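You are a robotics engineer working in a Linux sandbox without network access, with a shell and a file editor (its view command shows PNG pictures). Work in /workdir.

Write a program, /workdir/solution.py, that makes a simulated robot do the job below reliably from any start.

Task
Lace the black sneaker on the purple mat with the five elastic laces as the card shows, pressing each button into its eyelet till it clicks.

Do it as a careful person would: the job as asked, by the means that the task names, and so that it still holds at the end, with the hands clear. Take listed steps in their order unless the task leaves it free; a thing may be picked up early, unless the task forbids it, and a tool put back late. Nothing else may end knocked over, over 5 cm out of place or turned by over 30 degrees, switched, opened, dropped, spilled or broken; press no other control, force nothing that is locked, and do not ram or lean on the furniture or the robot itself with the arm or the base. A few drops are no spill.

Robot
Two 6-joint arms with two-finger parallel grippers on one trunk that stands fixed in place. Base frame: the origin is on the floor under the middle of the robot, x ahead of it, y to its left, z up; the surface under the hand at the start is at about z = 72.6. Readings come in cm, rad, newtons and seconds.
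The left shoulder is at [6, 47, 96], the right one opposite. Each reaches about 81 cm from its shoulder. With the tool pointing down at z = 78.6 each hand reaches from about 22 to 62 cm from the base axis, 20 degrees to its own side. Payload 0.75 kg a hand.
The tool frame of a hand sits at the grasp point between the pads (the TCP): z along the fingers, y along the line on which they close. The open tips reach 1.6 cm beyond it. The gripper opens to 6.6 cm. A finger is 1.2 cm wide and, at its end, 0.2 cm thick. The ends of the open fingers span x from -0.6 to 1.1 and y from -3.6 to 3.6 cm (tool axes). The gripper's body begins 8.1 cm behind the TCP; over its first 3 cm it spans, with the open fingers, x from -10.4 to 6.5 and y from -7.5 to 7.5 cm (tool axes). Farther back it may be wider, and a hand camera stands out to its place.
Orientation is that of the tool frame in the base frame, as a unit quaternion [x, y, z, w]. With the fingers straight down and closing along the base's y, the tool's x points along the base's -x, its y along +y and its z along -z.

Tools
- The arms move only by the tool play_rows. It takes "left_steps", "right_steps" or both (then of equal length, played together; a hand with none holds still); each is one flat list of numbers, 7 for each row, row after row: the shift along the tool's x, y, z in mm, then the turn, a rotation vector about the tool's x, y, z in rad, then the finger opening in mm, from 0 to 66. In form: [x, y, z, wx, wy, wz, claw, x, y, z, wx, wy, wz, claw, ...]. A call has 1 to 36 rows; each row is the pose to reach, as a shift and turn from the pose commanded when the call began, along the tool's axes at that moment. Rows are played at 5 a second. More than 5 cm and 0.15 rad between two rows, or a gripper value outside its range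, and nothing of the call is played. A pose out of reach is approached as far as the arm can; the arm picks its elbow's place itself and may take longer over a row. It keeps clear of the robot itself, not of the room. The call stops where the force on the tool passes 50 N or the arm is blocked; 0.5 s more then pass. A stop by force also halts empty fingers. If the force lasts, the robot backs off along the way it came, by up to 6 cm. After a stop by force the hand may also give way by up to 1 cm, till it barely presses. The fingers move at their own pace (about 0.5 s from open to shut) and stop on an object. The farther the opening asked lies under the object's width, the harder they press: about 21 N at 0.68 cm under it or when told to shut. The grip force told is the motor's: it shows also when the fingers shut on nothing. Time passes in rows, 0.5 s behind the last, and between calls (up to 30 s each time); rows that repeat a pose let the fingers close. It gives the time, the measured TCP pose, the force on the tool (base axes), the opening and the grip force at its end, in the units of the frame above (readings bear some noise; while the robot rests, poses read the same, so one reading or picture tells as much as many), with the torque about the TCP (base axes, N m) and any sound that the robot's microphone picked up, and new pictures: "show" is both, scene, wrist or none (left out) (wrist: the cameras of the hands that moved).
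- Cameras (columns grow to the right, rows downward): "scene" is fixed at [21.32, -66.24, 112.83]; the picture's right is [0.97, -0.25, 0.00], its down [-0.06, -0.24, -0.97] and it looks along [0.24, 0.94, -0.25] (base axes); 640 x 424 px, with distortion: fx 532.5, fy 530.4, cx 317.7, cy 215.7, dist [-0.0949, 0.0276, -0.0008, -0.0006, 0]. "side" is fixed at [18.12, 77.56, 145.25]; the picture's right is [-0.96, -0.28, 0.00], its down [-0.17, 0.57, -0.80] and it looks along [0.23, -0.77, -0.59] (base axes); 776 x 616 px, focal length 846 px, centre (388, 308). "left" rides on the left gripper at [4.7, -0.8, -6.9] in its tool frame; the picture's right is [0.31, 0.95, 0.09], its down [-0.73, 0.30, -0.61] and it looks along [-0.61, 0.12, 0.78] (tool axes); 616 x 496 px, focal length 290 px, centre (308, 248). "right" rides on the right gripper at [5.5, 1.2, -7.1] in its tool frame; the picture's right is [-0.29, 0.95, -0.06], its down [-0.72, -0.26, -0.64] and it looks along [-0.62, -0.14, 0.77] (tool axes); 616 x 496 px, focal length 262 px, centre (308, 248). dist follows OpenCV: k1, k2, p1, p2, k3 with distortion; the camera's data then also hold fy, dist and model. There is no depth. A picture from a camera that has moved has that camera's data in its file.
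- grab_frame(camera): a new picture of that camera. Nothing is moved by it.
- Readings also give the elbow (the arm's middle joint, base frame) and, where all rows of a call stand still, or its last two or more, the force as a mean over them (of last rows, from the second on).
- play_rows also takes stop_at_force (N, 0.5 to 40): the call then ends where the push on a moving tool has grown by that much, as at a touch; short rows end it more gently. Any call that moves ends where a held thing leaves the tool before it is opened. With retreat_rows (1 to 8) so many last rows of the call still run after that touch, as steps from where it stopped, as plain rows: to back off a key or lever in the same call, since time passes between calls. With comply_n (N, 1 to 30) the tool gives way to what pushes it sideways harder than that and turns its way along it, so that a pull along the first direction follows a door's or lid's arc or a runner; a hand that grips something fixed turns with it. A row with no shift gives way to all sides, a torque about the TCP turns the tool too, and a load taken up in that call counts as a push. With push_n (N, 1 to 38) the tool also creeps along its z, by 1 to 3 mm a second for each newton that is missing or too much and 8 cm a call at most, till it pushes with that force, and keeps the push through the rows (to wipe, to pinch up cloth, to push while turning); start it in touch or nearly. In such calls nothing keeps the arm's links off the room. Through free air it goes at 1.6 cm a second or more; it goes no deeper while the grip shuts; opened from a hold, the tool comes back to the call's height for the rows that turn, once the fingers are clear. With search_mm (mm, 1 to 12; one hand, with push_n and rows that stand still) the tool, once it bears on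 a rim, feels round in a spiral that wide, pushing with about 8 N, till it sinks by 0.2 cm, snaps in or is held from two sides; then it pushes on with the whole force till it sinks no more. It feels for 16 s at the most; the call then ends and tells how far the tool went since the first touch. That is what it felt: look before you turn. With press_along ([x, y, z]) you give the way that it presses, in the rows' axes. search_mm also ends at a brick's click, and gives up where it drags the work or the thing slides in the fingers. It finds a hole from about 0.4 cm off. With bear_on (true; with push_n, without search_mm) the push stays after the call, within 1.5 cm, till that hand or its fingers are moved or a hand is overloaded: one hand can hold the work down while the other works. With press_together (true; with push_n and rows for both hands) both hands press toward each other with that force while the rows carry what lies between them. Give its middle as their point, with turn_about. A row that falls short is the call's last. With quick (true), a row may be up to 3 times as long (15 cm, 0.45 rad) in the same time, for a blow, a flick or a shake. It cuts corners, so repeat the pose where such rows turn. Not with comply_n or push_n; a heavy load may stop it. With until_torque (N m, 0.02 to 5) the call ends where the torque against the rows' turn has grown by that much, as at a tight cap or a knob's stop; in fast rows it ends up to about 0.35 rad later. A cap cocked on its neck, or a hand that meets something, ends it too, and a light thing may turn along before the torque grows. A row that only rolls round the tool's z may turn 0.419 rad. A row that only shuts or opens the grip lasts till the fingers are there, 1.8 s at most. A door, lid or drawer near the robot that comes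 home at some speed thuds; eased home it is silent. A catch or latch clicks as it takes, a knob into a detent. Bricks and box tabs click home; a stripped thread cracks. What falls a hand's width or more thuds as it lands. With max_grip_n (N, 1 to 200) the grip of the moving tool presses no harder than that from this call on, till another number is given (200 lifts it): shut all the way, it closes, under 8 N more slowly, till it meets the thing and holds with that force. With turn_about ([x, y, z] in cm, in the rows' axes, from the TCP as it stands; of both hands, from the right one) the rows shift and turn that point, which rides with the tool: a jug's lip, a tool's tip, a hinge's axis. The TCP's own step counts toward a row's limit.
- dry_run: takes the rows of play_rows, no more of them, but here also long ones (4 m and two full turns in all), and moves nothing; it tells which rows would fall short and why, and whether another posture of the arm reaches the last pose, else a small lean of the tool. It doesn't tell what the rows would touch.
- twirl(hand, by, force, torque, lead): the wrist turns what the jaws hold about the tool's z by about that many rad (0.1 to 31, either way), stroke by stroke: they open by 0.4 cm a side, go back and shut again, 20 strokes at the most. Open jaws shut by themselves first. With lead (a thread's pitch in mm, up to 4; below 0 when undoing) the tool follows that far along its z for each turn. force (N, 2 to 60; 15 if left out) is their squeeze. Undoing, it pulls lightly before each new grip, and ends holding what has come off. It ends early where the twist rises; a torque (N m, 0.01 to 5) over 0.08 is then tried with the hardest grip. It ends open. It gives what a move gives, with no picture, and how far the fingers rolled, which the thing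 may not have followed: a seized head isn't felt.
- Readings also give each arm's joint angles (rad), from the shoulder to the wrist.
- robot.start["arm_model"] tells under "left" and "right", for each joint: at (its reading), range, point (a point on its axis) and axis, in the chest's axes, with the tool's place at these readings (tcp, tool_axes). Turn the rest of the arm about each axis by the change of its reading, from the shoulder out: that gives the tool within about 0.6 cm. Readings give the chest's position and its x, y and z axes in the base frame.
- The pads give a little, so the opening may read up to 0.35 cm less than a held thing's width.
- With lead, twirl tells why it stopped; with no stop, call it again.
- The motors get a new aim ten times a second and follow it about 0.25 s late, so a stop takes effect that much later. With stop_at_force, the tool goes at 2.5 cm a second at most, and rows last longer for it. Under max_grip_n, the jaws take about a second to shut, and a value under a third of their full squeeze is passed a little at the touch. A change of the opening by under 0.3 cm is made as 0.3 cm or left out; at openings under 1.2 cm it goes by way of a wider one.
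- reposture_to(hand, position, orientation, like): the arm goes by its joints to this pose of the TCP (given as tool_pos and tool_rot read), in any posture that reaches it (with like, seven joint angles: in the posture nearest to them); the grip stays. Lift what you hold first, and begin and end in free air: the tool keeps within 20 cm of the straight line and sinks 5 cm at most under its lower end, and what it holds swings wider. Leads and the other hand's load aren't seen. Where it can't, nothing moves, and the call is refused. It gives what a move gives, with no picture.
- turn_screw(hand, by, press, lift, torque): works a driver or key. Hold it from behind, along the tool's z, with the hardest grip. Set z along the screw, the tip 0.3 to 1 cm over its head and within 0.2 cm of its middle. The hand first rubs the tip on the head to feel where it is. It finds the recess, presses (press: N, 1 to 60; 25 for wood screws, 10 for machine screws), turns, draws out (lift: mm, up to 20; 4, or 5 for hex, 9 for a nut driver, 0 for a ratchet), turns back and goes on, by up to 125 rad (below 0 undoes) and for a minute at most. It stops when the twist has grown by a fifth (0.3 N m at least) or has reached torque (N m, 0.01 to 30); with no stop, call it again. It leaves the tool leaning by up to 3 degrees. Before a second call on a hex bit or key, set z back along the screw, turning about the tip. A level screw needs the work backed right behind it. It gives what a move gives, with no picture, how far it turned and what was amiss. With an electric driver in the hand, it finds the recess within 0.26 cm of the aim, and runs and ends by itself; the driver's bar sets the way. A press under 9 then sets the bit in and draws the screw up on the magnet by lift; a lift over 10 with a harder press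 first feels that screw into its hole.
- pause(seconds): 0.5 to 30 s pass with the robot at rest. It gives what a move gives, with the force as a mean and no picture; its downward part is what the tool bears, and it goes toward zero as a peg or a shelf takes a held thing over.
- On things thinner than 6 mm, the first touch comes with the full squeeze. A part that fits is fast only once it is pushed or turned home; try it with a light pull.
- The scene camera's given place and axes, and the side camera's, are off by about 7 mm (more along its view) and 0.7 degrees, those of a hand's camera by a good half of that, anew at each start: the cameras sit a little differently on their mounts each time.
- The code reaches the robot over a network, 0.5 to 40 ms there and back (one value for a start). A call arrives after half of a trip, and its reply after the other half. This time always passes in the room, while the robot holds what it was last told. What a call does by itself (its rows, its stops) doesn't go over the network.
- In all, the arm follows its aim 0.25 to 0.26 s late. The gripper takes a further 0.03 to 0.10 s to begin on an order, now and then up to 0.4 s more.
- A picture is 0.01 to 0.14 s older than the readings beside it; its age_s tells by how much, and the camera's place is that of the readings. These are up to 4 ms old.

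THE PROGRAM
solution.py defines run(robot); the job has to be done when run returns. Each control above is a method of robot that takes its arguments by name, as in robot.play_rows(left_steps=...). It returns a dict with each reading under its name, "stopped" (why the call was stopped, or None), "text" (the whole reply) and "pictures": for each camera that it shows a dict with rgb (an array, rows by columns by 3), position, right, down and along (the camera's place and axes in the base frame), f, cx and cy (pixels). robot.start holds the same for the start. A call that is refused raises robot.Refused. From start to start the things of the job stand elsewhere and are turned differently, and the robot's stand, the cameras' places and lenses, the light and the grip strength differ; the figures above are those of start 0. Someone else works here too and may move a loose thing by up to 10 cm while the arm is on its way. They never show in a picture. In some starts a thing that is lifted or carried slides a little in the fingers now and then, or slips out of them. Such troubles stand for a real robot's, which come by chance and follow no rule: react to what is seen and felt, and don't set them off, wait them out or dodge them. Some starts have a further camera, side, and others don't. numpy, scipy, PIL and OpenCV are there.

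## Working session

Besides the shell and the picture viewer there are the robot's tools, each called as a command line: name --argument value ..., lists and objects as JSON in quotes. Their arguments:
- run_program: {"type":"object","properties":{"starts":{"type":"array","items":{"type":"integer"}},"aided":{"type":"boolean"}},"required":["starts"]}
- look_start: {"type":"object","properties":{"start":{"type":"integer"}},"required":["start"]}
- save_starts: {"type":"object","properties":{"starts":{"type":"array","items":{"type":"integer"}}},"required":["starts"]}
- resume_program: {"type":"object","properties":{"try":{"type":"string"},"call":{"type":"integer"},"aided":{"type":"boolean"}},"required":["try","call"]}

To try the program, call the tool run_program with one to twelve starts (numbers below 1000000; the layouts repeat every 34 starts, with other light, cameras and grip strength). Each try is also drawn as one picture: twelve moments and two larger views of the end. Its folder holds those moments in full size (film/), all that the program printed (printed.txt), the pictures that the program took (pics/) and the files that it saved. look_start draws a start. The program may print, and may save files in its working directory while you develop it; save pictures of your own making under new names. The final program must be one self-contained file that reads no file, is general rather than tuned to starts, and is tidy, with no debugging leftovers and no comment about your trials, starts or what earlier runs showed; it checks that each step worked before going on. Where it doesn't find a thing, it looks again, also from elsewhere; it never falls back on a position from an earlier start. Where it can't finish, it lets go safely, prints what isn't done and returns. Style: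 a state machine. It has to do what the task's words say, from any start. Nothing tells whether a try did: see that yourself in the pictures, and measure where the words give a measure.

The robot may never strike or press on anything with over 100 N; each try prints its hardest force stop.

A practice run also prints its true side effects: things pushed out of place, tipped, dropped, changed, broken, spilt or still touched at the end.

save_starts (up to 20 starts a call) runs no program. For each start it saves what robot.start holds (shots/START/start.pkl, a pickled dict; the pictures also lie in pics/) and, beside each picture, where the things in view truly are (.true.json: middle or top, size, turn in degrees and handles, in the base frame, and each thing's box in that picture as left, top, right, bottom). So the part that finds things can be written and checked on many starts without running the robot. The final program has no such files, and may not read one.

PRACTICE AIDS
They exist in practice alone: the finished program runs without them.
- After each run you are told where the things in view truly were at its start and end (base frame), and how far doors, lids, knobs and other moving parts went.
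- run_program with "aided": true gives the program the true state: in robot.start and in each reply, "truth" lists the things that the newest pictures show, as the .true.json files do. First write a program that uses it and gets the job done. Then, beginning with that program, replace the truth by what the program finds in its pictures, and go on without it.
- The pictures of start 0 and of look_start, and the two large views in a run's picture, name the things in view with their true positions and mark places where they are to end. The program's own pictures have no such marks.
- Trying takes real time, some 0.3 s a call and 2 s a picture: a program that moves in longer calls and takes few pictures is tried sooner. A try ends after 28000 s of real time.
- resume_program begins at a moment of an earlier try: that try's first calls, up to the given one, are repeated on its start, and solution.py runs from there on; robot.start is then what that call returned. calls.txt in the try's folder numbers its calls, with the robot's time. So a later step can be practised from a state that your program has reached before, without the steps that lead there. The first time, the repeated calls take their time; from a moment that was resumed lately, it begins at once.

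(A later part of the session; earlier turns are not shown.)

```bash
cd /workdir && wc -l src/* tools/* && cat src/10_geometry.py src/20_arm.py
```

```text
    93 src/10_geometry.py
   303 src/20_arm.py
   230 src/30_vision.py
   274 src/40_find.py
   128 src/50_postures.py
   559 src/60_job.py
    87 tools/ba.py
    63 tools/base.py
     3 tools/d.sh
    13 tools/data.py
    63 tools/dbg.py
    18 tools/det0.py
    18 tools/drift.py
    27 tools/e1.py
    24 tools/e2.py
    26 tools/e3.py
    36 tools/e4.py
    11 tools/e5.py
    35 tools/e6.py
    14 tools/e7.py
    52 tools/e8.py
    13 tools/e9.py
     9 tools/ed.py
    85 tools/fing.py
    26 tools/kin.py
    27 tools/lag.py
     5 tools/lib.py
     3 tools/mk.sh
    93 tools/mock.py
    16 tools/mont.py
    22 tools/overview.py
    21 tools/plot.py
    13 tools/pr.py
    29 tools/reach.py
     4 tools/resume.py
    35 tools/rings.py
    37 tools/show.py
    12 tools/t1.py
     5 tools/t2.py
     7 tools/t3.py
    10 tools/t4.py
     7 tools/t5.py
    20 tools/t6.py
     5 tools/t7.py
    10 tools/t8.py
     9 tools/t_cal.py
    13 tools/t_click.py
    23 tools/t_col.py
    15 tools/t_find.py
    40 tools/t_hang.py
    31 tools/t_held.py
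    20 tools/t_path.py
    28 tools/t_pick.py
    14 tools/t_plan.py
     8 tools/t_shoe.py
     9 tools/tr.py
     8 tools/tt.py
    13 tools/v.py
     1 tools/x0.py
    17 tools/x1.py
    10 tools/x2.py
  2850 total
import copy
import itertools

import cv2
import numpy as np
from scipy.ndimage import map_coordinates
from scipy.spatial.transform import Rotation

UP = np.array([0.0, 0.0, 1.0])


# ---------------------------------------------------------------- geometry (cm, rad)

def unit(v):
    v = np.asarray(v, float)
    return v / np.linalg.norm(v, axis=-1, keepdims=True)


def spin(vector):
    return Rotation.from_rotvec(vector).as_matrix()


def spin_of(matrix):
    return Rotation.from_matrix(matrix).as_rotvec()


def about_z(angle):
    c, s = np.cos(angle), np.sin(angle)
    return np.array([[c, -s, 0], [s, c, 0], [0, 0, 1.0]])


def about_y(angle):
    c, s = np.cos(angle), np.sin(angle)
    return np.array([[c, 0, s], [0, 1.0, 0], [-s, 0, c]])


def frame(axes=None, origin=(0, 0, 0)):
    pose = np.eye(4)
    if axes is not None:
        pose[:3, :3] = axes
    pose[:3, 3] = origin
    return pose


def axes_along(z, x_near=None):
    """Axes whose z is given and whose x lies as near as it can to x_near."""
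    z = unit(z)
    x = np.eye(3)[np.argmin(abs(z))] if x_near is None else np.asarray(x_near, float)
    x = unit(x - z * (x @ z))
    return np.column_stack([x, np.cross(z, x), z])


def inverse(pose):
    return frame(pose[:3, :3].T, -pose[:3, :3].T @ pose[:3, 3])


def carry(pose, points):
    return np.asarray(points, float) @ pose[:3, :3].T + pose[:3, 3]


def carry_all(poses, points):
    return points @ poses[:, :3, :3].transpose(0, 2, 1) + poses[:, None, :3, 3]


def shifted(pose, shift):
    return frame(pose[:3, :3], pose[:3, 3] + shift)


def between(a, b, part):
    turn = spin(part * spin_of(a[:3, :3].T @ b[:3, :3]))
    return frame(a[:3, :3] @ turn, a[:3, 3] + part * (b[:3, 3] - a[:3, 3]))


def offset(a, b):
    """Shift and turn that lead from pose a to pose b, in the outer axes."""
    return np.r_[b[:3, 3] - a[:3, 3], spin_of(b[:3, :3] @ a[:3, :3].T)]


def angle_between(a, b):
    return np.arccos(np.clip(unit(a) @ unit(b), -1, 1))


def turn_onto(a, b):
    """The smallest turn that takes direction a to direction b."""
    axis = np.cross(unit(a), unit(b))
    return spin(axis / max(np.linalg.norm(axis), 1e-9) * angle_between(a, b))


def heading(azimuth, tilt):
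    """A direction that leans by tilt from straight down, toward azimuth."""
    return np.array([np.sin(tilt) * np.cos(azimuth), np.sin(tilt) * np.sin(azimuth), -np.cos(tilt)])


# ---------------------------------------------------------------- the arms

UPPER_ARM, ELBOW_BEND, FOREARM, HAND = 30.585, 0.1960, 30.0, 19.97
JOINT_LOW = np.array([-3.0, -1.78, 0.10, -2.98, -1.78, -2.98])
JOINT_HIGH = np.array([3.0, 1.20, 3.05, 2.98, 2.14, 2.98])
STIFFNESS = np.array([260, 245, 300, 100, 110, 60]) * 100.0
LAG_DOUBT = np.array([1, 8, 4, 2.5, 2, 2, 1.5, 5, 3, 2.5, 3.5, 1]) / 1000

# In the tool frame: where the fingertips hold a thing, their leading corner, and balls (x, y, z, radius) that cover the shut hand.
NIP, CORNER = np.array([0.33, 0.0, 1.24]), np.array([0.8, 0.0, 1.48])
BALLS = np.array([[0.4, 0, 0.7, 1.2], [0.2, 0, -1.5, 2.0], [0, 1.3, -4, 2.0], [0, -1.3, -4, 2.0], [0, 2.6, -6.8, 2.4],
                  [0, -2.6, -6.8, 2.4], [1.2, 3.5, -9.3, 2.6], [1.2, -3.5, -9.3, 2.6], [-1.2, 3.5, -9.3, 2.6],
                  [-1.2, -3.5, -9.3, 2.6], [0, 0, -10, 3.5], [0, 0, -14, 3.5], [0, 0, -19, 4.0], [-8.6, 0, -11.7, 3.1],
                  [-5, 0, -12, 2.5], [5.6, 0, -8.2, 2.0]])


class Chain:
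    """Kinematics of one arm. Its six joints are counted so that both arms turn the same way."""

    def __init__(self, shoulder, mirrored):
        self.shoulder = np.array(shoulder, float)
        self.signs = np.array([-1, 1, 1, -1, 1, -1]) if mirrored else np.ones(6)

    def from_reading(self, angles):
        return np.delete(np.array(angles, float), 2) * self.signs

    def to_reading(self, q):
        return [float(a) for a in np.insert(q * self.signs, 2, 0.0)]

    def forward(self, q):
        waist = about_z(q[0])
        fore = waist @ about_y(q[1] + q[2])
        wrist = self.shoulder + UPPER_ARM * (waist @ about_y(q[1] + ELBOW_BEND))[:, 2] + FOREARM * fore[:, 2]
        axes = fore @ about_z(q[3]) @ about_y(q[4]) @ about_z(q[5])
        return frame(axes, wrist + HAND * axes[:, 2])

    def jacobian(self, q):
        here = self.forward(q)
        return np.column_stack([offset(here, self.forward(q + 1e-5 * e)) / 1e-5 for e in np.eye(6)])

    def place_wrist(self, wrist):
        """The first three joints for a place of the wrist; None beyond reach."""
        w = wrist - self.shoulder
        cosine = (w @ w - UPPER_ARM ** 2 - FOREARM ** 2) / (2 * UPPER_ARM * FOREARM)
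        if abs(cosine) > 1:
            return None
        fold = np.arccos(cosine)
        lean = np.arctan2(np.hypot(w[0], w[1]), w[2]) - np.arctan2(FOREARM * np.sin(fold), UPPER_ARM + FOREARM * cosine)
        return np.array([np.arctan2(w[1], w[0]), lean - ELBOW_BEND, fold + ELBOW_BEND])

    def postures(self, pose):
        """The joint angles within their ranges that give this pose."""
        arm = self.place_wrist(pose[:3, 3] - HAND * pose[:3, 2])
        if arm is None:
            return []
        m = (about_z(arm[0]) @ about_y(arm[1] + arm[2])).T @ pose[:3, :3]
        found = []
        for s in (1, -1):
            q = np.r_[arm, np.arctan2(s * m[1, 2], s * m[0, 2]), s * np.arccos(np.clip(m[2, 2], -1, 1)),
                      np.arctan2(s * m[2, 1], -s * m[2, 0])]
            if np.all(q > JOINT_LOW) and np.all(q < JOINT_HIGH):
                found.append(q)
        return found

    def follow(self, q, pose, point=(0, 0, 0), stiff=0.3):
        """Joints near q that put a point of the tool where it is in pose, and its axes about so."""
        grip = frame(None, point)
        weight = np.array([1, 1, 1, 6, 6, 6.0])
        start = q
        for _ in range(8):
            here = self.forward(q)
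            jac = self.jacobian(q)
            jac[:3] += np.cross(jac[3:].T, here[:3, :3] @ np.asarray(point, float)).T
            a = np.vstack([weight[:, None] * jac, stiff * np.eye(6)])
            b = np.r_[weight * offset(here @ grip, pose @ grip), stiff * (start - q)]
            step = np.linalg.lstsq(a, b, rcond=None)[0]
            q = np.clip(q + step * min(1.0, 0.3 / max(abs(step).max(), 1e-9)), JOINT_LOW, JOINT_HIGH)
            if abs(step).max() < 2e-4:
                break
        return q


class Hand:
    """What is known of one arm: its readings, its last command, its camera and its load."""

    def __init__(self, name, start):
        self.name, self.side = name, 1 if name == 'left' else -1
        shoulder = np.array(start['chest position']) + start['arm_model'][name]['point'][1]
        self.chain = Chain(shoulder, name == 'left')
        self.read(start)
        self.command, self.way = self.pose, np.zeros(6)
        self.opening = min(6.6, self.gap)
        self.lag_fix, self.lag_doubt = np.zeros(12), np.diag(LAG_DOUBT ** 2)
        self.camera_fix = np.eye(4)
        self.view = None
        self.held, self.sightings = None, []
        self.shoe = None

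    def read(self, reply):
        name = self.name
        if name + '_tool_pos' in reply:
            self.pose = frame(Rotation.from_quat(reply[name + '_tool_rot']).as_matrix(), reply[name + '_tool_pos'])
            self.q = self.chain.from_reading(reply[name + '_joint angles'])
            self.gap = reply[name + '_finger_gap']
            self.force = np.array(reply[name + '_contact_force'])

    def holds(self):
        return self.opening == 0 and 0.5 < self.gap < 1.5

    def lag(self, q, way):
        """How far each joint rests behind its command; way is from -1 (it falls) to 1 (it rises)."""
        load = np.sin(q[1] + ELBOW_BEND) + 0.6 * np.sin(q[1] + q[2])
        middle = np.array([0, -0.005 - 0.03 * max(load - 1, -0.15), 0.001, 0, 0, 0])
        half = np.array([0.0025, 0.004 + 0.012 * load, 0.008, 0.0035, 0.0045, 0.002])
        return middle + self.lag_fix[:6] + way * (half + self.lag_fix[6:])

    def commands(self, path):
        """The joint commands that make the arm go along path in spite of its friction."""
        steps = np.diff([self.q, *path], axis=0)
        ways = np.clip(steps / 0.002, -1, 1)
        return [q + self.lag(q, way) for q, way in zip(path, ways)], ways[-1]

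    def jacobian_at(self, point):
        jac = self.chain.jacobian(self.q)
        jac[:3] += np.cross(jac[3:].T, self.pose[:3, :3] @ np.asarray(point, float)).T
        return jac

    def step(self, shift, point, turn=(0, 0, 0)):
        """The joint step for a small shift of a point of the tool, mostly by the joints that stick least."""
        weight = np.array([1, 1, 1, 3, 3, 3.0])
        a = np.vstack([weight[:, None] * self.jacobian_at(point), np.diag([2, 3, 3, 1, 1, 1.0])])
        return np.linalg.lstsq(a, np.r_[weight * np.r_[shift, turn], np.zeros(6)], rcond=None)[0]

    def wrist_step(self, shift, point, free):
        """The step of the wrist alone that gives a point of the tool this shift, and any shift along free."""
        roll, pitch, _ = np.linalg.lstsq(np.column_stack([self.jacobian_at(point)[:3, 3:5], 10 * unit(free)]), shift, rcond=0.1)[0]
        return np.array([0, 0, 0, roll, pitch, -roll * np.cos(self.q[4])])

    def flex(self, force, point):
        """How far the commands must lie beyond the joints for a point of the tool to press with this force."""
        return self.jacobian_at(point)[:3].T @ force / STIFFNESS

    def learn_lag(self, before, goal, way):
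        """After a free move, fit the lag to what the joints did (a Kalman filter)."""
        change = min(1.0, 0.02 + 1.2 * np.linalg.norm((goal - before)[1:3]) + 0.3 * np.linalg.norm((goal - before)[3:]))
        self.lag_doubt += change * (0.5 * np.diag(LAG_DOUBT ** 2) - 0.5 * self.lag_doubt)
        jac = self.chain.jacobian(self.q)
        moved = abs(self.q - before) > 0.0025
        driven = moved | (abs(way) == 1)
        effect = jac @ np.hstack([np.diag(driven * 1.0), np.diag(way * driven)])
        noise = np.diag([0.035 ** 2] * 3 + [0.004 ** 2] * 3) + (jac * np.where(driven, 0, 0.0015 ** 2)) @ jac.T
        gain = self.lag_doubt @ effect.T @ np.linalg.inv(effect @ self.lag_doubt @ effect.T + noise)
        self.lag_fix += gain @ jac @ np.clip(goal - self.q, -0.02, 0.02)
        self.lag_doubt -= gain @ effect @ self.lag_doubt


class Setback(Exception):
    """A step did not end as planned."""


class Rig:
    """Both arms, moved along paths of joint angles."""

    def __init__(self, robot):
        self.robot = robot
        self.left, self.right = Hand('left', robot.start), Hand('right', robot.start)
        self.hands = (self.left, self.right)
        self.clicked = False
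        self.take(robot.start)

    def other(self, hand):
        return self.right if hand is self.left else self.left

    def take(self, reply):
        self.clicked |= any(word in str(reply.get('heard')) for word in ('snap', 'click'))
        for hand in self.hands:
            hand.read(reply)
            picture = (reply.get('pictures') or {}).get(hand.name)
            if picture is not None:
                hand.view = View(picture, hand)
        return reply

    def look(self, hand):
        self.take(self.robot.grab_frame(camera=hand.name))
        return hand.view

    def play(self, poses, look):
        """One call: commanded poses, row by row, for each hand in poses."""
        steps, before = {}, {hand: hand.q for hand in poses}
        for hand, rows in poses.items():
            rows = [inverse(hand.command) @ pose for pose in rows]
            steps[hand.name + '_steps'] = [float(x) for p in rows for x in (*10 * p[:3, 3], *spin_of(p[:3, :3]), 10 * hand.opening)]
        reply = self.take(self.robot.play_rows(**steps, show='wrist' if look else 'none'))
        for hand, rows in poses.items():
            way = np.sign(hand.q - before[hand])
            hand.command = hand.chain.forward(hand.q + hand.lag(hand.q, way)) if reply['stopped'] else rows[-1]
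        if reply['stopped']:
            raise Setback(f'a move was stopped ({reply["stopped"]})')

    def send(self, commands, rest=1, look=False):
        """Play equally long lists of joint commands, cut into rows and calls that are short enough."""
        rows = {hand: [hand.command, *map(hand.chain.forward, commands[hand])] for hand in commands}
        fine = {hand: [] for hand in rows}
        for k in range(len(next(iter(commands.values())))):
            gaps = np.array([offset(r[k], r[k + 1]) for r in rows.values()])
            parts = 1 + int(max(np.linalg.norm(gaps[:, :3], axis=1).max() / 4.5, np.linalg.norm(gaps[:, 3:], axis=1).max() / 0.14))
            for hand, r in rows.items():
                fine[hand] += [between(r[k], r[k + 1], (i + 1) / parts) for i in range(parts)]
        for r in fine.values():
            r += [r[-1]] * rest
        count = len(next(iter(fine.values())))
        for first in range(0, count, 36):
            self.play({hand: r[first:first + 36] for hand, r in fine.items()}, look and first + 36 >= count)

    def move(self, paths, free=True, **options):
        """Take the hands along their paths, which are equally long. free: they touch nothing."""
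        before, commands = {hand: hand.q for hand in paths}, {}
        for hand, path in paths.items():
            commands[hand], hand.way = hand.commands(path)
        self.send(commands, **options)
        for hand, path in paths.items():
            if free:
                hand.learn_lag(before[hand], path[-1], hand.way)

    def go(self, hand, *poses, pace=2.0, **options):
        """Go along straight lines through poses, pace cm a row."""
        q, here, path = hand.q, hand.pose, []
        for pose in poses:
            gap = offset(here, pose)
            count = 1 + int(max(np.linalg.norm(gap[:3]) / pace, np.linalg.norm(gap[3:]) / 0.1))
            for k in range(count):
                q = hand.chain.follow(q, between(here, pose, (k + 1) / count), NIP)
                path.append(q)
            here = pose
        self.move({hand: path}, **options)

    def swing(self, hand, goal, **options):
        """Go to a posture by the joints, with the fingertips on a straight line."""
        self.move({hand: swing_path(hand.chain, hand.q, goal)}, **options)

    def swing_both(self, goals, **options):
        """Both hands go to their postures; the distance between their fingertips changes evenly."""
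        count = max(rows_for(hand.chain, hand.q, goals[hand]) for hand in self.hands)
        part = np.linspace(0, 1, count + 1)[1:, None]
        (a0, a1), (b0, b1) = [(nip_of(hand.chain, hand.q), nip_of(hand.chain, goals[hand])) for hand in self.hands]
        middle = ((1 - part) * (a0 + b0) + part * (a1 + b1)) / 2
        span = (1 - part) * np.linalg.norm(a0 - b0) + part * np.linalg.norm(a1 - b1)
        half = span / 2 * unit((1 - part) * unit(a0 - b0) + part * unit(a1 - b1))
        self.move({hand: swing_path(hand.chain, hand.q, goals[hand], track)
                   for hand, track in zip(self.hands, (middle + half, middle - half))}, **options)

    def nudge(self, hand, goal, point=NIP, **options):
        """A short exact move that puts a point of the tool where it is at the tool pose goal."""
        shift = carry(goal, point) - carry(hand.pose, point)
        step = hand.step(shift, point, offset(hand.pose, goal)[3:])
        count = 1 + int(np.linalg.norm(shift) / 0.6)
        self.move({hand: [hand.q + step * (k + 1) / count for k in range(count)]}, **options)

    def bear(self, hand, point, shift, force, aside=(0, 0, 0), sway=0.0):
        """Urge a point of the tool on, so that it presses with this force once it has made that shift, and look.

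        Meanwhile the wrist takes the point aside, and sways it across the fingers.
        """
        turn = hand.wrist_step(aside, point, shift)
        hand.way = np.clip((hand.step(0.25 * unit(shift), point) + 2 * turn) / 0.002, -1, 1)
        command = hand.q + hand.step(shift, point) + turn + hand.lag(hand.q, hand.way) + hand.flex(force, point)
        across = hand.wrist_step(sway * hand.pose[:3, 1], point, shift)
        self.send({hand: [command + part * across for part in ((0, 0, 1, 1, -1, -1, 0.5, 0) if sway else (0,))]}, look=True)

    def grip(self, hand, opening, look=False, lean=0.0, rest=4):
        """Set the fingers, with the joints so little strained that they stay; lean keeps a part of their last strain."""
        hand.opening = opening
        self.move({hand: [hand.q + 0.002 * lean * np.sign(hand.way)]}, rest=rest, look=look, free=False)


def nip_of(chain, q):
    return carry(chain.forward(q), NIP)


def rows_for(chain, start, goal):
    return 1 + int(max(np.linalg.norm(nip_of(chain, goal) - nip_of(chain, start)) / 2.5, abs(goal - start)[3:].sum() / 0.16))


def swing_path(chain, start, goal, track=None):
    """Joints that turn the wrist evenly from start to goal while the fingertips go straight, or along track."""
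    if track is None:
        track = np.linspace(nip_of(chain, start), nip_of(chain, goal), rows_for(chain, start, goal) + 1)[1:]
    ease = np.array([1, 1, 1, 0.3, 0.3, 0])
    path = []
    for k, place in enumerate(track):
        q = start + (k + 1) / len(track) * (goal - start)
        for _ in range(4):
            jac = chain.jacobian(q)[:3] * ease
            q = q + ease * (jac.T @ np.linalg.solve(jac @ jac.T + 2 * np.eye(3), place - nip_of(chain, q)))
            q = np.clip(q, JOINT_LOW, JOINT_HIGH)
        path.append(q)
    return path


def room_between(a, b):
    """The free space between two hands at these tool poses."""
    apart = np.linalg.norm(carry(a, BALLS[:, :3])[:, None] - carry(b, BALLS[:, :3]), axis=-1)
    return (apart - BALLS[:, 3] - BALLS[:, 3, None]).min()
```

```bash
cd /workdir && cat src/50_postures.py
```

```text
# ---------------------------------------------------------------- choosing postures

def grip_frame(lean):
    """Where a button is to sit in the tool frame when its stud leans by this angle toward the camera."""
    axes = about_y(lean)
    return frame(axes, np.array([TIP_X, 0, TIP_Z]) - (HEAD_HALF - 0.2 - 0.5 * np.sin(lean)) * axes[:, 2])


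def jut(held):
    """How far a button's head stands out beyond the fingertips."""
    return HEAD_HALF - carry(inverse(held), CORNER)[2]


def lifted(button, height):
    return button @ frame(None, [0, 0, -height])


def strain(q):
    """How near a posture is to a stretched arm, a straight wrist or the end of a joint."""
    near = [(0.85 - q[2]) / 0.1, (0.55 - q[4]) / 0.15, (abs(q[3]) - 2.6) / 0.3, *(0.12 - np.minimum(q - JOINT_LOW, JOINT_HIGH - q)) / 0.06]
    return np.sum(np.maximum(near, 0) ** 2)


def best_posture(hand, choices):
    """Among (cost, tool pose, label), the one with the least cost and strain, as (total, joints, label)."""
    found = [(cost + strain(q), q, label) for cost, pose, label in choices for q in hand.chain.postures(pose) if q[4] > 0]
    if not found:
        raise Setback(f'the {hand.name} hand cannot reach the place')
    return min(found, key=lambda f: f[0])


def leaned(pose, most):
    """Choices of tool poses that lean by up to so much about the fingertips."""
    nip = frame(None, NIP)
    ticks = np.linspace(-most, most, 5)
    return [((a * a + b * b) / 0.1 ** 2, pose @ nip @ frame(spin([a, b, 0])) @ inverse(nip), None) for a in ticks for b in ticks]


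def posture_near(hand, pose, most=0.3):
    return best_posture(hand, leaned(pose, most))[1]


def pointing(place, azimuth, tilt, camera_side):
    return frame(axes_along(heading(azimuth, tilt), camera_side), place) @ frame(None, -NIP)


def stance(hand, place, inward, tilt, camera_side=(-1, 0.3, -0.5)):
    """The posture with the fingertips at place, pointing inward by so much from ahead; y counts toward the hand's own side."""
    mirror = np.array([1, hand.side, 1])
    return posture_near(hand, pointing(mirror * place, -hand.side * inward, tilt, mirror * camera_side))


def finger_room(tool, points, gap):
    """The free space between these points and the fingers."""
    x, y, z = carry(inverse(tool), points).T
    back = TIP_Z - z
    return np.max([-back, x - 0.91 - 0.2 * back, (-0.08 - 0.36 * back - x) / 1.06, (abs(y) - gap / 2 - 0.16 - 0.44 * back) / 1.09], axis=0).min()


def shoe_room(tool, shoe):
    """The free space between a hand's body and the shoe, the table, or what stands behind the heel."""
    x, y, z = carry(inverse(shoe) @ tool, BALLS[2:, :3]).T
    off_shoe = np.hypot(np.maximum(abs(y) - 3.5, 0), np.maximum(z - np.minimum(5, 3.8 + 0.3 * x), 0))
    return (np.min([off_shoe, z + 1.5, 16 - x], axis=0) - BALLS[2:, 3]).min()


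def lack(room, wanted, scale):
    return (max(wanted - room, 0) / scale) ** 2


def seat_for(hand, held, shoe, k, laced):
    """How a hand best puts its button into eyelet k: the cost, and the button's pose in the shoe's frame."""
    heads = np.vstack([carry(shoe @ seat(n), HEAD[::2]) for n in laced]) if laced else None
    choices = []
    for yaw, tilt in itertools.product(np.arange(-0.6, 1.21, 0.15), (0, 0.06, 0.12, 0.18, -0.08)):
        pose = seat(k) @ frame(about_z(hand.side * yaw) @ about_y(-tilt), STUD_END) @ frame(None, -STUD_END)
        tool = shoe @ pose @ inverse(held)
        cost = (yaw / 0.7) ** 2 + (tilt / 0.07) ** 2 + (lack(finger_room(tool, heads, 1.5), 0.45, 0.12) if laced else 0)
        choices.append((cost, shoe @ lifted(pose, 1.0) @ inverse(held), pose))
    cost, _, pose = best_posture(hand, choices)
    return cost, pose


def waiting_pose(hand, k, colour, partner, button):
    """Where a hand waits beside eyelet k, clear of the partner's tool that holds the other button; all in the shoe's frame."""
    choices = []
    for out, ahead, up in itertools.product((-0.4, 0.4, 1.2), (-1.2, 0, 1.2), (2.6, 3.4)):
        place = EYELETS[k] + [ahead, hand.side * out, up + 0.3 * ahead]
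        stretch = lack(SPAN[colour] - np.linalg.norm(place - button[:3, 3]), 0, 0.9) + (3.4 - up) / 2
        for inward, tilt, roll in itertools.product(np.arange(1.2, 2.3, 0.25), (0.6, 0.8, 1.0, 1.2), (-0.5, 0, 0.5)):
            tool = pointing(place, -hand.side * inward, tilt, [-1, 0, roll])
            cost = (stretch + lack(room_between(tool, partner), 2.5, 0.5) + lack(shoe_room(tool, np.eye(4)), 1.5, 0.5)
                    + tilt ** 2 + roll ** 2)
            choices.append((cost, hand.shoe @ tool, tool))
    return best_posture(hand, sorted(choices, key=lambda c: c[0])[:300])[2]


def vantage(tools, points):
    """The shift of the hands from these tool poses that gives their cameras the best sight of the points."""
    around = 1.5 * np.array([[1, 0, 0], [-1, 0, 0], [0, 1, 0], [0, -1, 0]])

    def cost(shift):
        views = [copy.copy(hand.view).place(shifted(tool, shift), hand.camera_fix) for hand, tool in tools.items()]
        for view, hand in zip(views, tools):
            view.gap, view.screens = max(hand.opening, 2 * HEAD_RADIUS), []
        return sum(1 - view.clear(points[:, None] + around).mean() for view in views) + 0.03 * np.linalg.norm(shift)

    return min(np.array(list(itertools.product((-8, -6, -4, -2, 0), (-2, 0, 2, 4), (4.0, 6.5, 9)))), key=cost)


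def steep(axis):
    """The direction nearest to an axis in which a push leaves the shoe standing."""
    return heading(np.arctan2(axis[1], axis[0]), min(angle_between(axis, -UP), 0.5))


def likeliest_hole(misses):
    """Where to aim next, beside the hole as it is seen, after the stud has met the rim at these places."""
    ticks = np.arange(-0.6, 0.61, 0.05)
    places = np.array(list(itertools.product(ticks, ticks)))

    def enters(spots):
        return 0.8 / (1 + np.exp((np.linalg.norm(places - spots[:, None], axis=-1) - 0.15) / 0.04))

    belief = (1 + np.sum((places / [0.15, 0.13]) ** 2, axis=1)) ** -2.5
    belief *= np.prod(1 - enters(np.reshape(misses, (-1, 2))), axis=0)
    return places[np.argmax(enters(places) @ belief)]
```

```bash
cd /workdir && sed -n 1,300p src/60_job.py
```

```text
# ---------------------------------------------------------------- the job

# The card's pattern as (colour, left eyelet, right eyelet), from the heel down, so that the free eyelets stay in sight.
LACING = [('blue', 4, 8), ('blue', 3, 9), ('orange', 2, 6), ('orange', 1, 7), ('white', 0, 5)]

MEETING = np.array([39.0, 0.0, 113.0])
LEANS = (0.38, 0.5, 0.62)
FORCES = range(2, 35, 4)
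WIDE = 6.6
MOST_SETBACKS = 20


class Job:
    """The state machine. Each state is a method that returns the next one."""

    def __init__(self, robot):
        self.rig = Rig(robot)
        self.left, self.right = self.rig.hands
        self.block, self.colours, self.taken = None, None, []
        self.laced = {}
        self.colour, self.eyelet = None, {}
        self.hand, self.seat, self.rim = None, None, 0.0
        self.mismatch = {}

    def run(self):
        state, setbacks = self.calibrate, 0
        while state:
            note('STATE', state.__name__)
            try:
                state = state()
            except (Setback, self.rig.robot.Refused) as setback:
                print(f'{state.__name__}: {setback}')
                note('SETBACK', setback)
                setbacks += 1
                state = self.recover if setbacks < MOST_SETBACKS else self.give_up if setbacks < MOST_SETBACKS + 3 else None

    # -- states

    def calibrate(self):
        """Find how each camera sits on its hand, from the open fingers in front of light ground."""
        rig, left, right = self.rig, self.left, self.right
        views = {hand: [hand.view] for hand in rig.hands}
        rig.swing_both({left: lookout(left, [40, 20, 99]), right: lookout(right, [41, 16, 98])}, look=True)
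        for hand in rig.hands:
            for place in ([36, 30, 98], [38, 48, 92], [42, 34, 88], None):
                views[hand].append(hand.view)
                hand.camera_fix, support = find_camera_fix(views[hand])
                note('camera', hand.name, carry(inverse(hand.camera_fix), NIP) - NIP, support)
                if support > 0.8 or place is None:
                    break
                rig.swing(hand, stance(hand, place, 0.5, 0.1), look=True)
        return self.survey

    def survey(self):
        """Find the shoe from above."""
        hand = self.right
        self.park(self.left)
        for place in ([41, 16, 98], [38, 6, 100], [38, 26, 100], [47, 12, 100]):
            self.rig.swing(hand, lookout(hand, place), look=True)
            fit = find_shoe(hand.view, frame(None, [place[0] + 2, 10 - place[1], 78]), self.laced, 14, 0.7)
            note('shoe', fit.pose[:3, 3], fit.seen, fit.lead)
            if len(fit.seen) >= 6 and fit.lead > 0.8:
                self.left.shoe = hand.shoe = level(fit.pose)
                self.park(hand)
                return self.choose
        raise Setback('the shoe is not in sight')

    def choose(self):
        for colour, a, b in LACING:
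            if a not in self.laced or b not in self.laced:
                self.colour, self.eyelet = colour, {self.left: a, self.right: b}
                return self.locate_block if self.block is None else self.pick
        return self.inspect

    def locate_block(self):
        """Find the block from above, and which lace lies in which of its slots."""
        hand = self.left
        for place in ([40, 20, 99], [40, 10, 99], [40, 32, 99], [48, 20, 99]):
            self.rig.swing(hand, lookout(hand, place), look=True)
            middle = np.array([place[0] + 3, place[1] - 10, hand.shoe[2, 3] - 3.3])
            pose, score, colours = search_block(hand.view, middle, 22, self.slots(), np.arange(-1.5, 1.55, 0.1))
            colours = self.colours or colours
            fit = fit_block([hand.view], pose, colours, self.taken, [1, 1, 1.5, 0.06, 0.06, 0.1])
            note('block', score, colours, fit.pose[:3, 3], fit.support)
            if len(fit.seen) >= 6 and sorted(colours) == sorted(colour for colour, _, _ in LACING):
                self.block, self.colours = level(fit.pose), colours
                return self.pick
        raise Setback('the laces are not in sight')

    def pick(self):
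        """The left hand takes the lace by its left button and draws it off the block."""
        rig, hand = self.rig, self.left
        slot = next((k for k, c in enumerate(self.colours) if c == self.colour and k not in self.taken), None)
        if slot is None:
            return self.give_up
        button, grip = self.plan_pick(slot)

        def tool(height):
            return self.block @ lifted(button, height) @ inverse(grip)

        hand.opening = WIDE
        heads = [stand(k, colour, end)[:3, 3] for k, colour in enumerate(self.colours) for end in (1, -1)]
        shift = vantage({hand: tool(4)}, carry(self.block, heads))
        rig.swing(hand, posture_near(hand, shifted(tool(4), shift)), look=True)
        self.find_block()
        if miss(hand, shifted(tool(4), shift)) > 3.5:
            return self.pick
        hand.opening = 2.6
        rig.swing(hand, posture_near(hand, tool(3), 0.05), look=True)
        self.track_block(slot, 0.5)
        for height in (1.3, 0.4, 0, 0, 0):
            rig.nudge(hand, tool(height), look=True)
            self.track_block(slot, 0.25)
            note('pick', height, carry(inverse(tool(0)) @ hand.pose, NIP) - NIP)
            if miss(hand, tool(0)) < 0.17:
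                break
        if miss(hand, tool(0)) > 0.4:
            raise Setback('the fingers do not get to the button')
        self.grasp(hand, self.block @ button)
        across, up = -2 * button[1, 3] * self.block[:3, 1], self.block[:3, 2]
        self.taken.append(slot)
        rig.go(hand, *[shifted(hand.pose, a * across + b * up) for a, b in ((0, 1.3), (0.3, 2.8), (0.8, 4.2), (0.8, 7))], pace=1.0)
        return self.offer

    def offer(self):
        """The hand that has the lace holds it up, so that its free button hangs in the other hand's reach."""
        giver = self.holders(1)[0]
        place = carry(giver.pose, NIP)
        if place[2] < 95:
            self.rig.swing(giver, stance(giver, [min(place[0], 45), giver.side * place[1] + 3, 95], 1.0, 0.6))
        self.rig.swing(giver, stance(giver, MEETING + 0.92 * SPAN[self.colour] * UP, 1.1, 0.9, -UP))
        return self.catch

    def catch(self):
        """The free hand takes the hanging button from below."""
        rig, giver = self.rig, self.holders(1)[0]
        taker = rig.other(giver)
        grip = grip_frame(min(LEANS, key=lambda lean: self.lean_cost(taker, lean)))
        below = carry(giver.pose, NIP) - 0.92 * SPAN[self.colour] * UP
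        reach = 1.0 if taker in self.mismatch else 2.8
        button = frame(axes_along(UP, [0.17, taker.side, 0]), below + self.mismatch.pop(taker, 0))

        def tool(distance):
            return button @ inverse(shifted(grip, distance * np.array([0.3, 0, 0.95])))

        taker.opening = WIDE
        rig.swing(taker, posture_near(taker, tool(5), 0.1), look=True)
        taker.opening = 2.4
        for distance in (2.0, 0.7, 0, 0, 0, None):
            fit = fit_hanging(taker.view, self.colour, button, reach)
            note('hang', fit.pose[:3, 3] - button[:3, 3], carry(inverse(taker.pose), fit.pose[:3, 3]) - grip[:3, 3], fit.support)
            if fit.support.max() < 0.6:
                raise Setback('the hanging button is not in sight')
            button, reach = frame(button[:3, :3], fit.pose[:3, 3]), 0.6
            if distance is None or miss(taker, tool(0)) < 0.16:
                break
            rig.nudge(taker, tool(distance), look=True)
        self.grasp(taker, button)
        self.mismatch[taker] = button[:3, 3] - below
        rig.swing_both({giver: stance(giver, [38, 1.3, 112], 1.1, 0.7), taker: stance(taker, [39, 1.7, 109.3], 2.0, 1.5)})
        rig.swing_both({hand: stance(hand, [37, 2.2, 103], 1.35, 0.7) for hand in rig.hands})
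        return self.carry

    def carry(self):
        """Both hands look at the shoe, then bring the left button over its eyelet."""
        rig, left, right = self.rig, *self.holders(2)
        retreats = [[-3, 0, 5], [-2, 6, 8], [-2, -6, 8], [4, 0, 8], [0, 0, 2], [0, 0, 12]]
        retreat = np.zeros(3)
        for _ in range(8):
            tools = self.plan_hover()
            shift = vantage(tools, carry(left.shoe, EYELETS))
            rig.swing_both({hand: posture_near(hand, shifted(tool, shift + retreat), 0.1) for hand, tool in tools.items()}, look=True)
            if all([self.identify_shoe(hand) for hand in rig.hands]):
                if max(miss(hand, shifted(tool, shift)) for hand, tool in self.plan_hover().items()) < 3.5:
                    break
                retreat = np.zeros(3)
            else:
                retreat = retreats[0]
                retreats = retreats[1:] + retreats[:1]
        else:
            raise Setback('the eyelets are not in sight')
        tools = {hand: inverse(hand.shoe) @ tool for hand, tool in self.plan_hover().items()}
        for part in (0.4, 0):
            rig.swing_both({hand: posture_near(hand, shifted(hand.shoe @ tool, part * shift), 0.05) for hand, tool in tools.items()}, look=True)
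            for hand in rig.hands:
                self.follow_shoe(hand)
        note('carry', shift, left.q, right.q, room_between(left.pose, right.pose))
        self.hand = left
        return self.press

    def turn_in(self):
        """The hand with the second button turns it over its eyelet."""
        rig, hand = self.rig, self.holders(1)[0]
        self.hand, self.seat = hand, seat_for(hand, hand.held, hand.shoe, self.eyelet[hand], self.laced)[1]
        for part in (0.5, 1):
            path = swing_path(hand.chain, hand.q, posture_near(hand, hand.shoe @ lifted(self.seat, 2.6) @ inverse(hand.held), 0.05))
            rig.move({hand: path[:1 + int(part * len(path))]}, look=True)
            self.follow_shoe(hand)
        return self.press

    def press(self):
        """Set the stud into the eyelet and push till it clicks; where it meets the rim, try beside."""
        misses, halfway = [], 0
        self.rig.clicked, self.rim = False, 0.0
        while len(misses) < 9:
            aim = likeliest_hole(misses)
            self.set_stud(aim)
            tip = self.push_home(aim)
            halfway += tip[2] > 0.27
            if not self.rig.clicked and (halfway > 1 or not self.comes_free()):
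                if tip[2] < 0.27:
                    self.push_home(aim, True)
                if not self.rig.clicked:
                    return self.stamp
            if self.rig.clicked:
                note('CLICK', self.eyelet[self.hand], len(misses))
                self.laced[self.eyelet[self.hand]] = self.colour
                return self.let_go
            if tip[2] < 0.27:
                misses.append(tip[:2] - tip[2] * self.slope())
                self.rim += np.clip(tip[2], -0.2, 0.2) / (len(misses) + 0.5)
        raise Setback('the stud does not find its eyelet')

    def stamp(self):
        """A button that sticks half way in its eyelet is pressed home with the shut fingertips."""
        rig, hand = self.rig, self.hand
        axes = (hand.shoe @ seat(self.eyelet[hand]))[:3, :3]
        place = fit_held([hand.view], self.colour, hand.held, 0.5, 0)[0][:3, 3]
        self.release(hand)
        button = frame(axes, carry(hand.pose, place))

        def corner():
            return carry(inverse(button) @ hand.pose, CORNER) + [0, 0, HEAD_HALF]

        for height, opening in ((1.0, 2.0), (1.0, 0.0), *[(0.45, 0.0)] * 5):
            hand.opening = opening
            rig.nudge(hand, shifted(hand.pose, axes @ ([0, 0, -height] - corner())), CORNER, rest=3, look=True)
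            button, sight = fit_standing(hand.view, self.colour, button)
            note('over', corner(), sight)
            if opening and sight < 0.5:
                raise Setback('the button has come out of its eyelet')
            if height < 1 and np.linalg.norm(corner()[:2]) < 0.15 and corner()[2] > -0.6:
                break
        for force in (0, 0, 0, *FORCES, FORCES[-1]):
            if force:
                rig.bear(hand, CORNER, 0.1 * axes[:, 2], force * steep(axes @ [-0.08, 0, 1]), axes[:, :2] @ np.clip(-corner()[:2], -0.12, 0.12))
            elif corner()[2] < -0.2:
                rig.nudge(hand, shifted(hand.pose, axes @ np.r_[-corner()[:2], 0.2]), CORNER, look=True, free=False)
            button, sight = fit_standing(hand.view, self.colour, button)
            note(f'stamp{force}', corner(), hand.force, sight)
            if rig.clicked:
                note('CLICK', self.eyelet[hand], 'stamp')
                self.laced[self.eyelet[hand]] = self.colour
                return self.let_go
            if np.linalg.norm(corner()[:2]) > 0.6 or corner()[2] > 0.7:
                break
        raise Setback('the button does not click')

    def let_go(self):
        rig, hand = self.rig, self.hand
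        self.release(hand)
        clear = shifted(hand.pose, -2.5 * (hand.shoe @ seat(self.eyelet[hand]))[:3, 2])
        rig.go(hand, clear, clear @ frame(None, [0, 0, -6]), pace=1.2)
        self.park(hand)
        return self.choose if rig.other(hand).held is None else self.turn_in

    def inspect(self):
        """Look whether all buttons sit in the shoe."""
        hand, seen = self.right, set()
        middle = carry(hand.shoe, EYELETS.mean(axis=0))
        for shift in ([-1, 0, 10], [-5, 3, 9], [-5, -3, 9]):
            hand.opening = WIDE
            self.rig.swing(hand, posture_near(hand, pointing(middle + shift, 0, 0.1, [-1, 0, 0])), look=True)
            seen |= set(find_shoe(hand.view, hand.shoe, self.laced, 4, 0.2).seen)
            note('inspect', seen)
            if seen >= set(self.laced):
                break
        unseen = sorted(set(self.laced) - seen)
        print('All ten buttons have clicked' + (f'; those in eyelets {unseen} could not be made out.' if unseen else ' and are seen in their eyelets.'))
        return self.finish

    def finish(self):
        for hand in self.rig.hands:
            self.park(hand)

    def recover(self):
        """Get clear, and go on from what the hands hold."""
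        rig = self.rig
        for hand in rig.hands:
            if hand.held is None or not hand.holds():
                hand.held = None
                rig.grip(hand, max(hand.opening, 2.0))
                self.withdraw(hand)
        holders = [hand for hand in rig.hands if hand.held is not None]
        seated = [k for k in self.eyelet.values() if k in self.laced]
        for hand in holders:
            rig.go(hand, shifted(hand.pose, UP))
        if self.left.shoe is None:
            return self.survey
        if len(holders) == 2:
```

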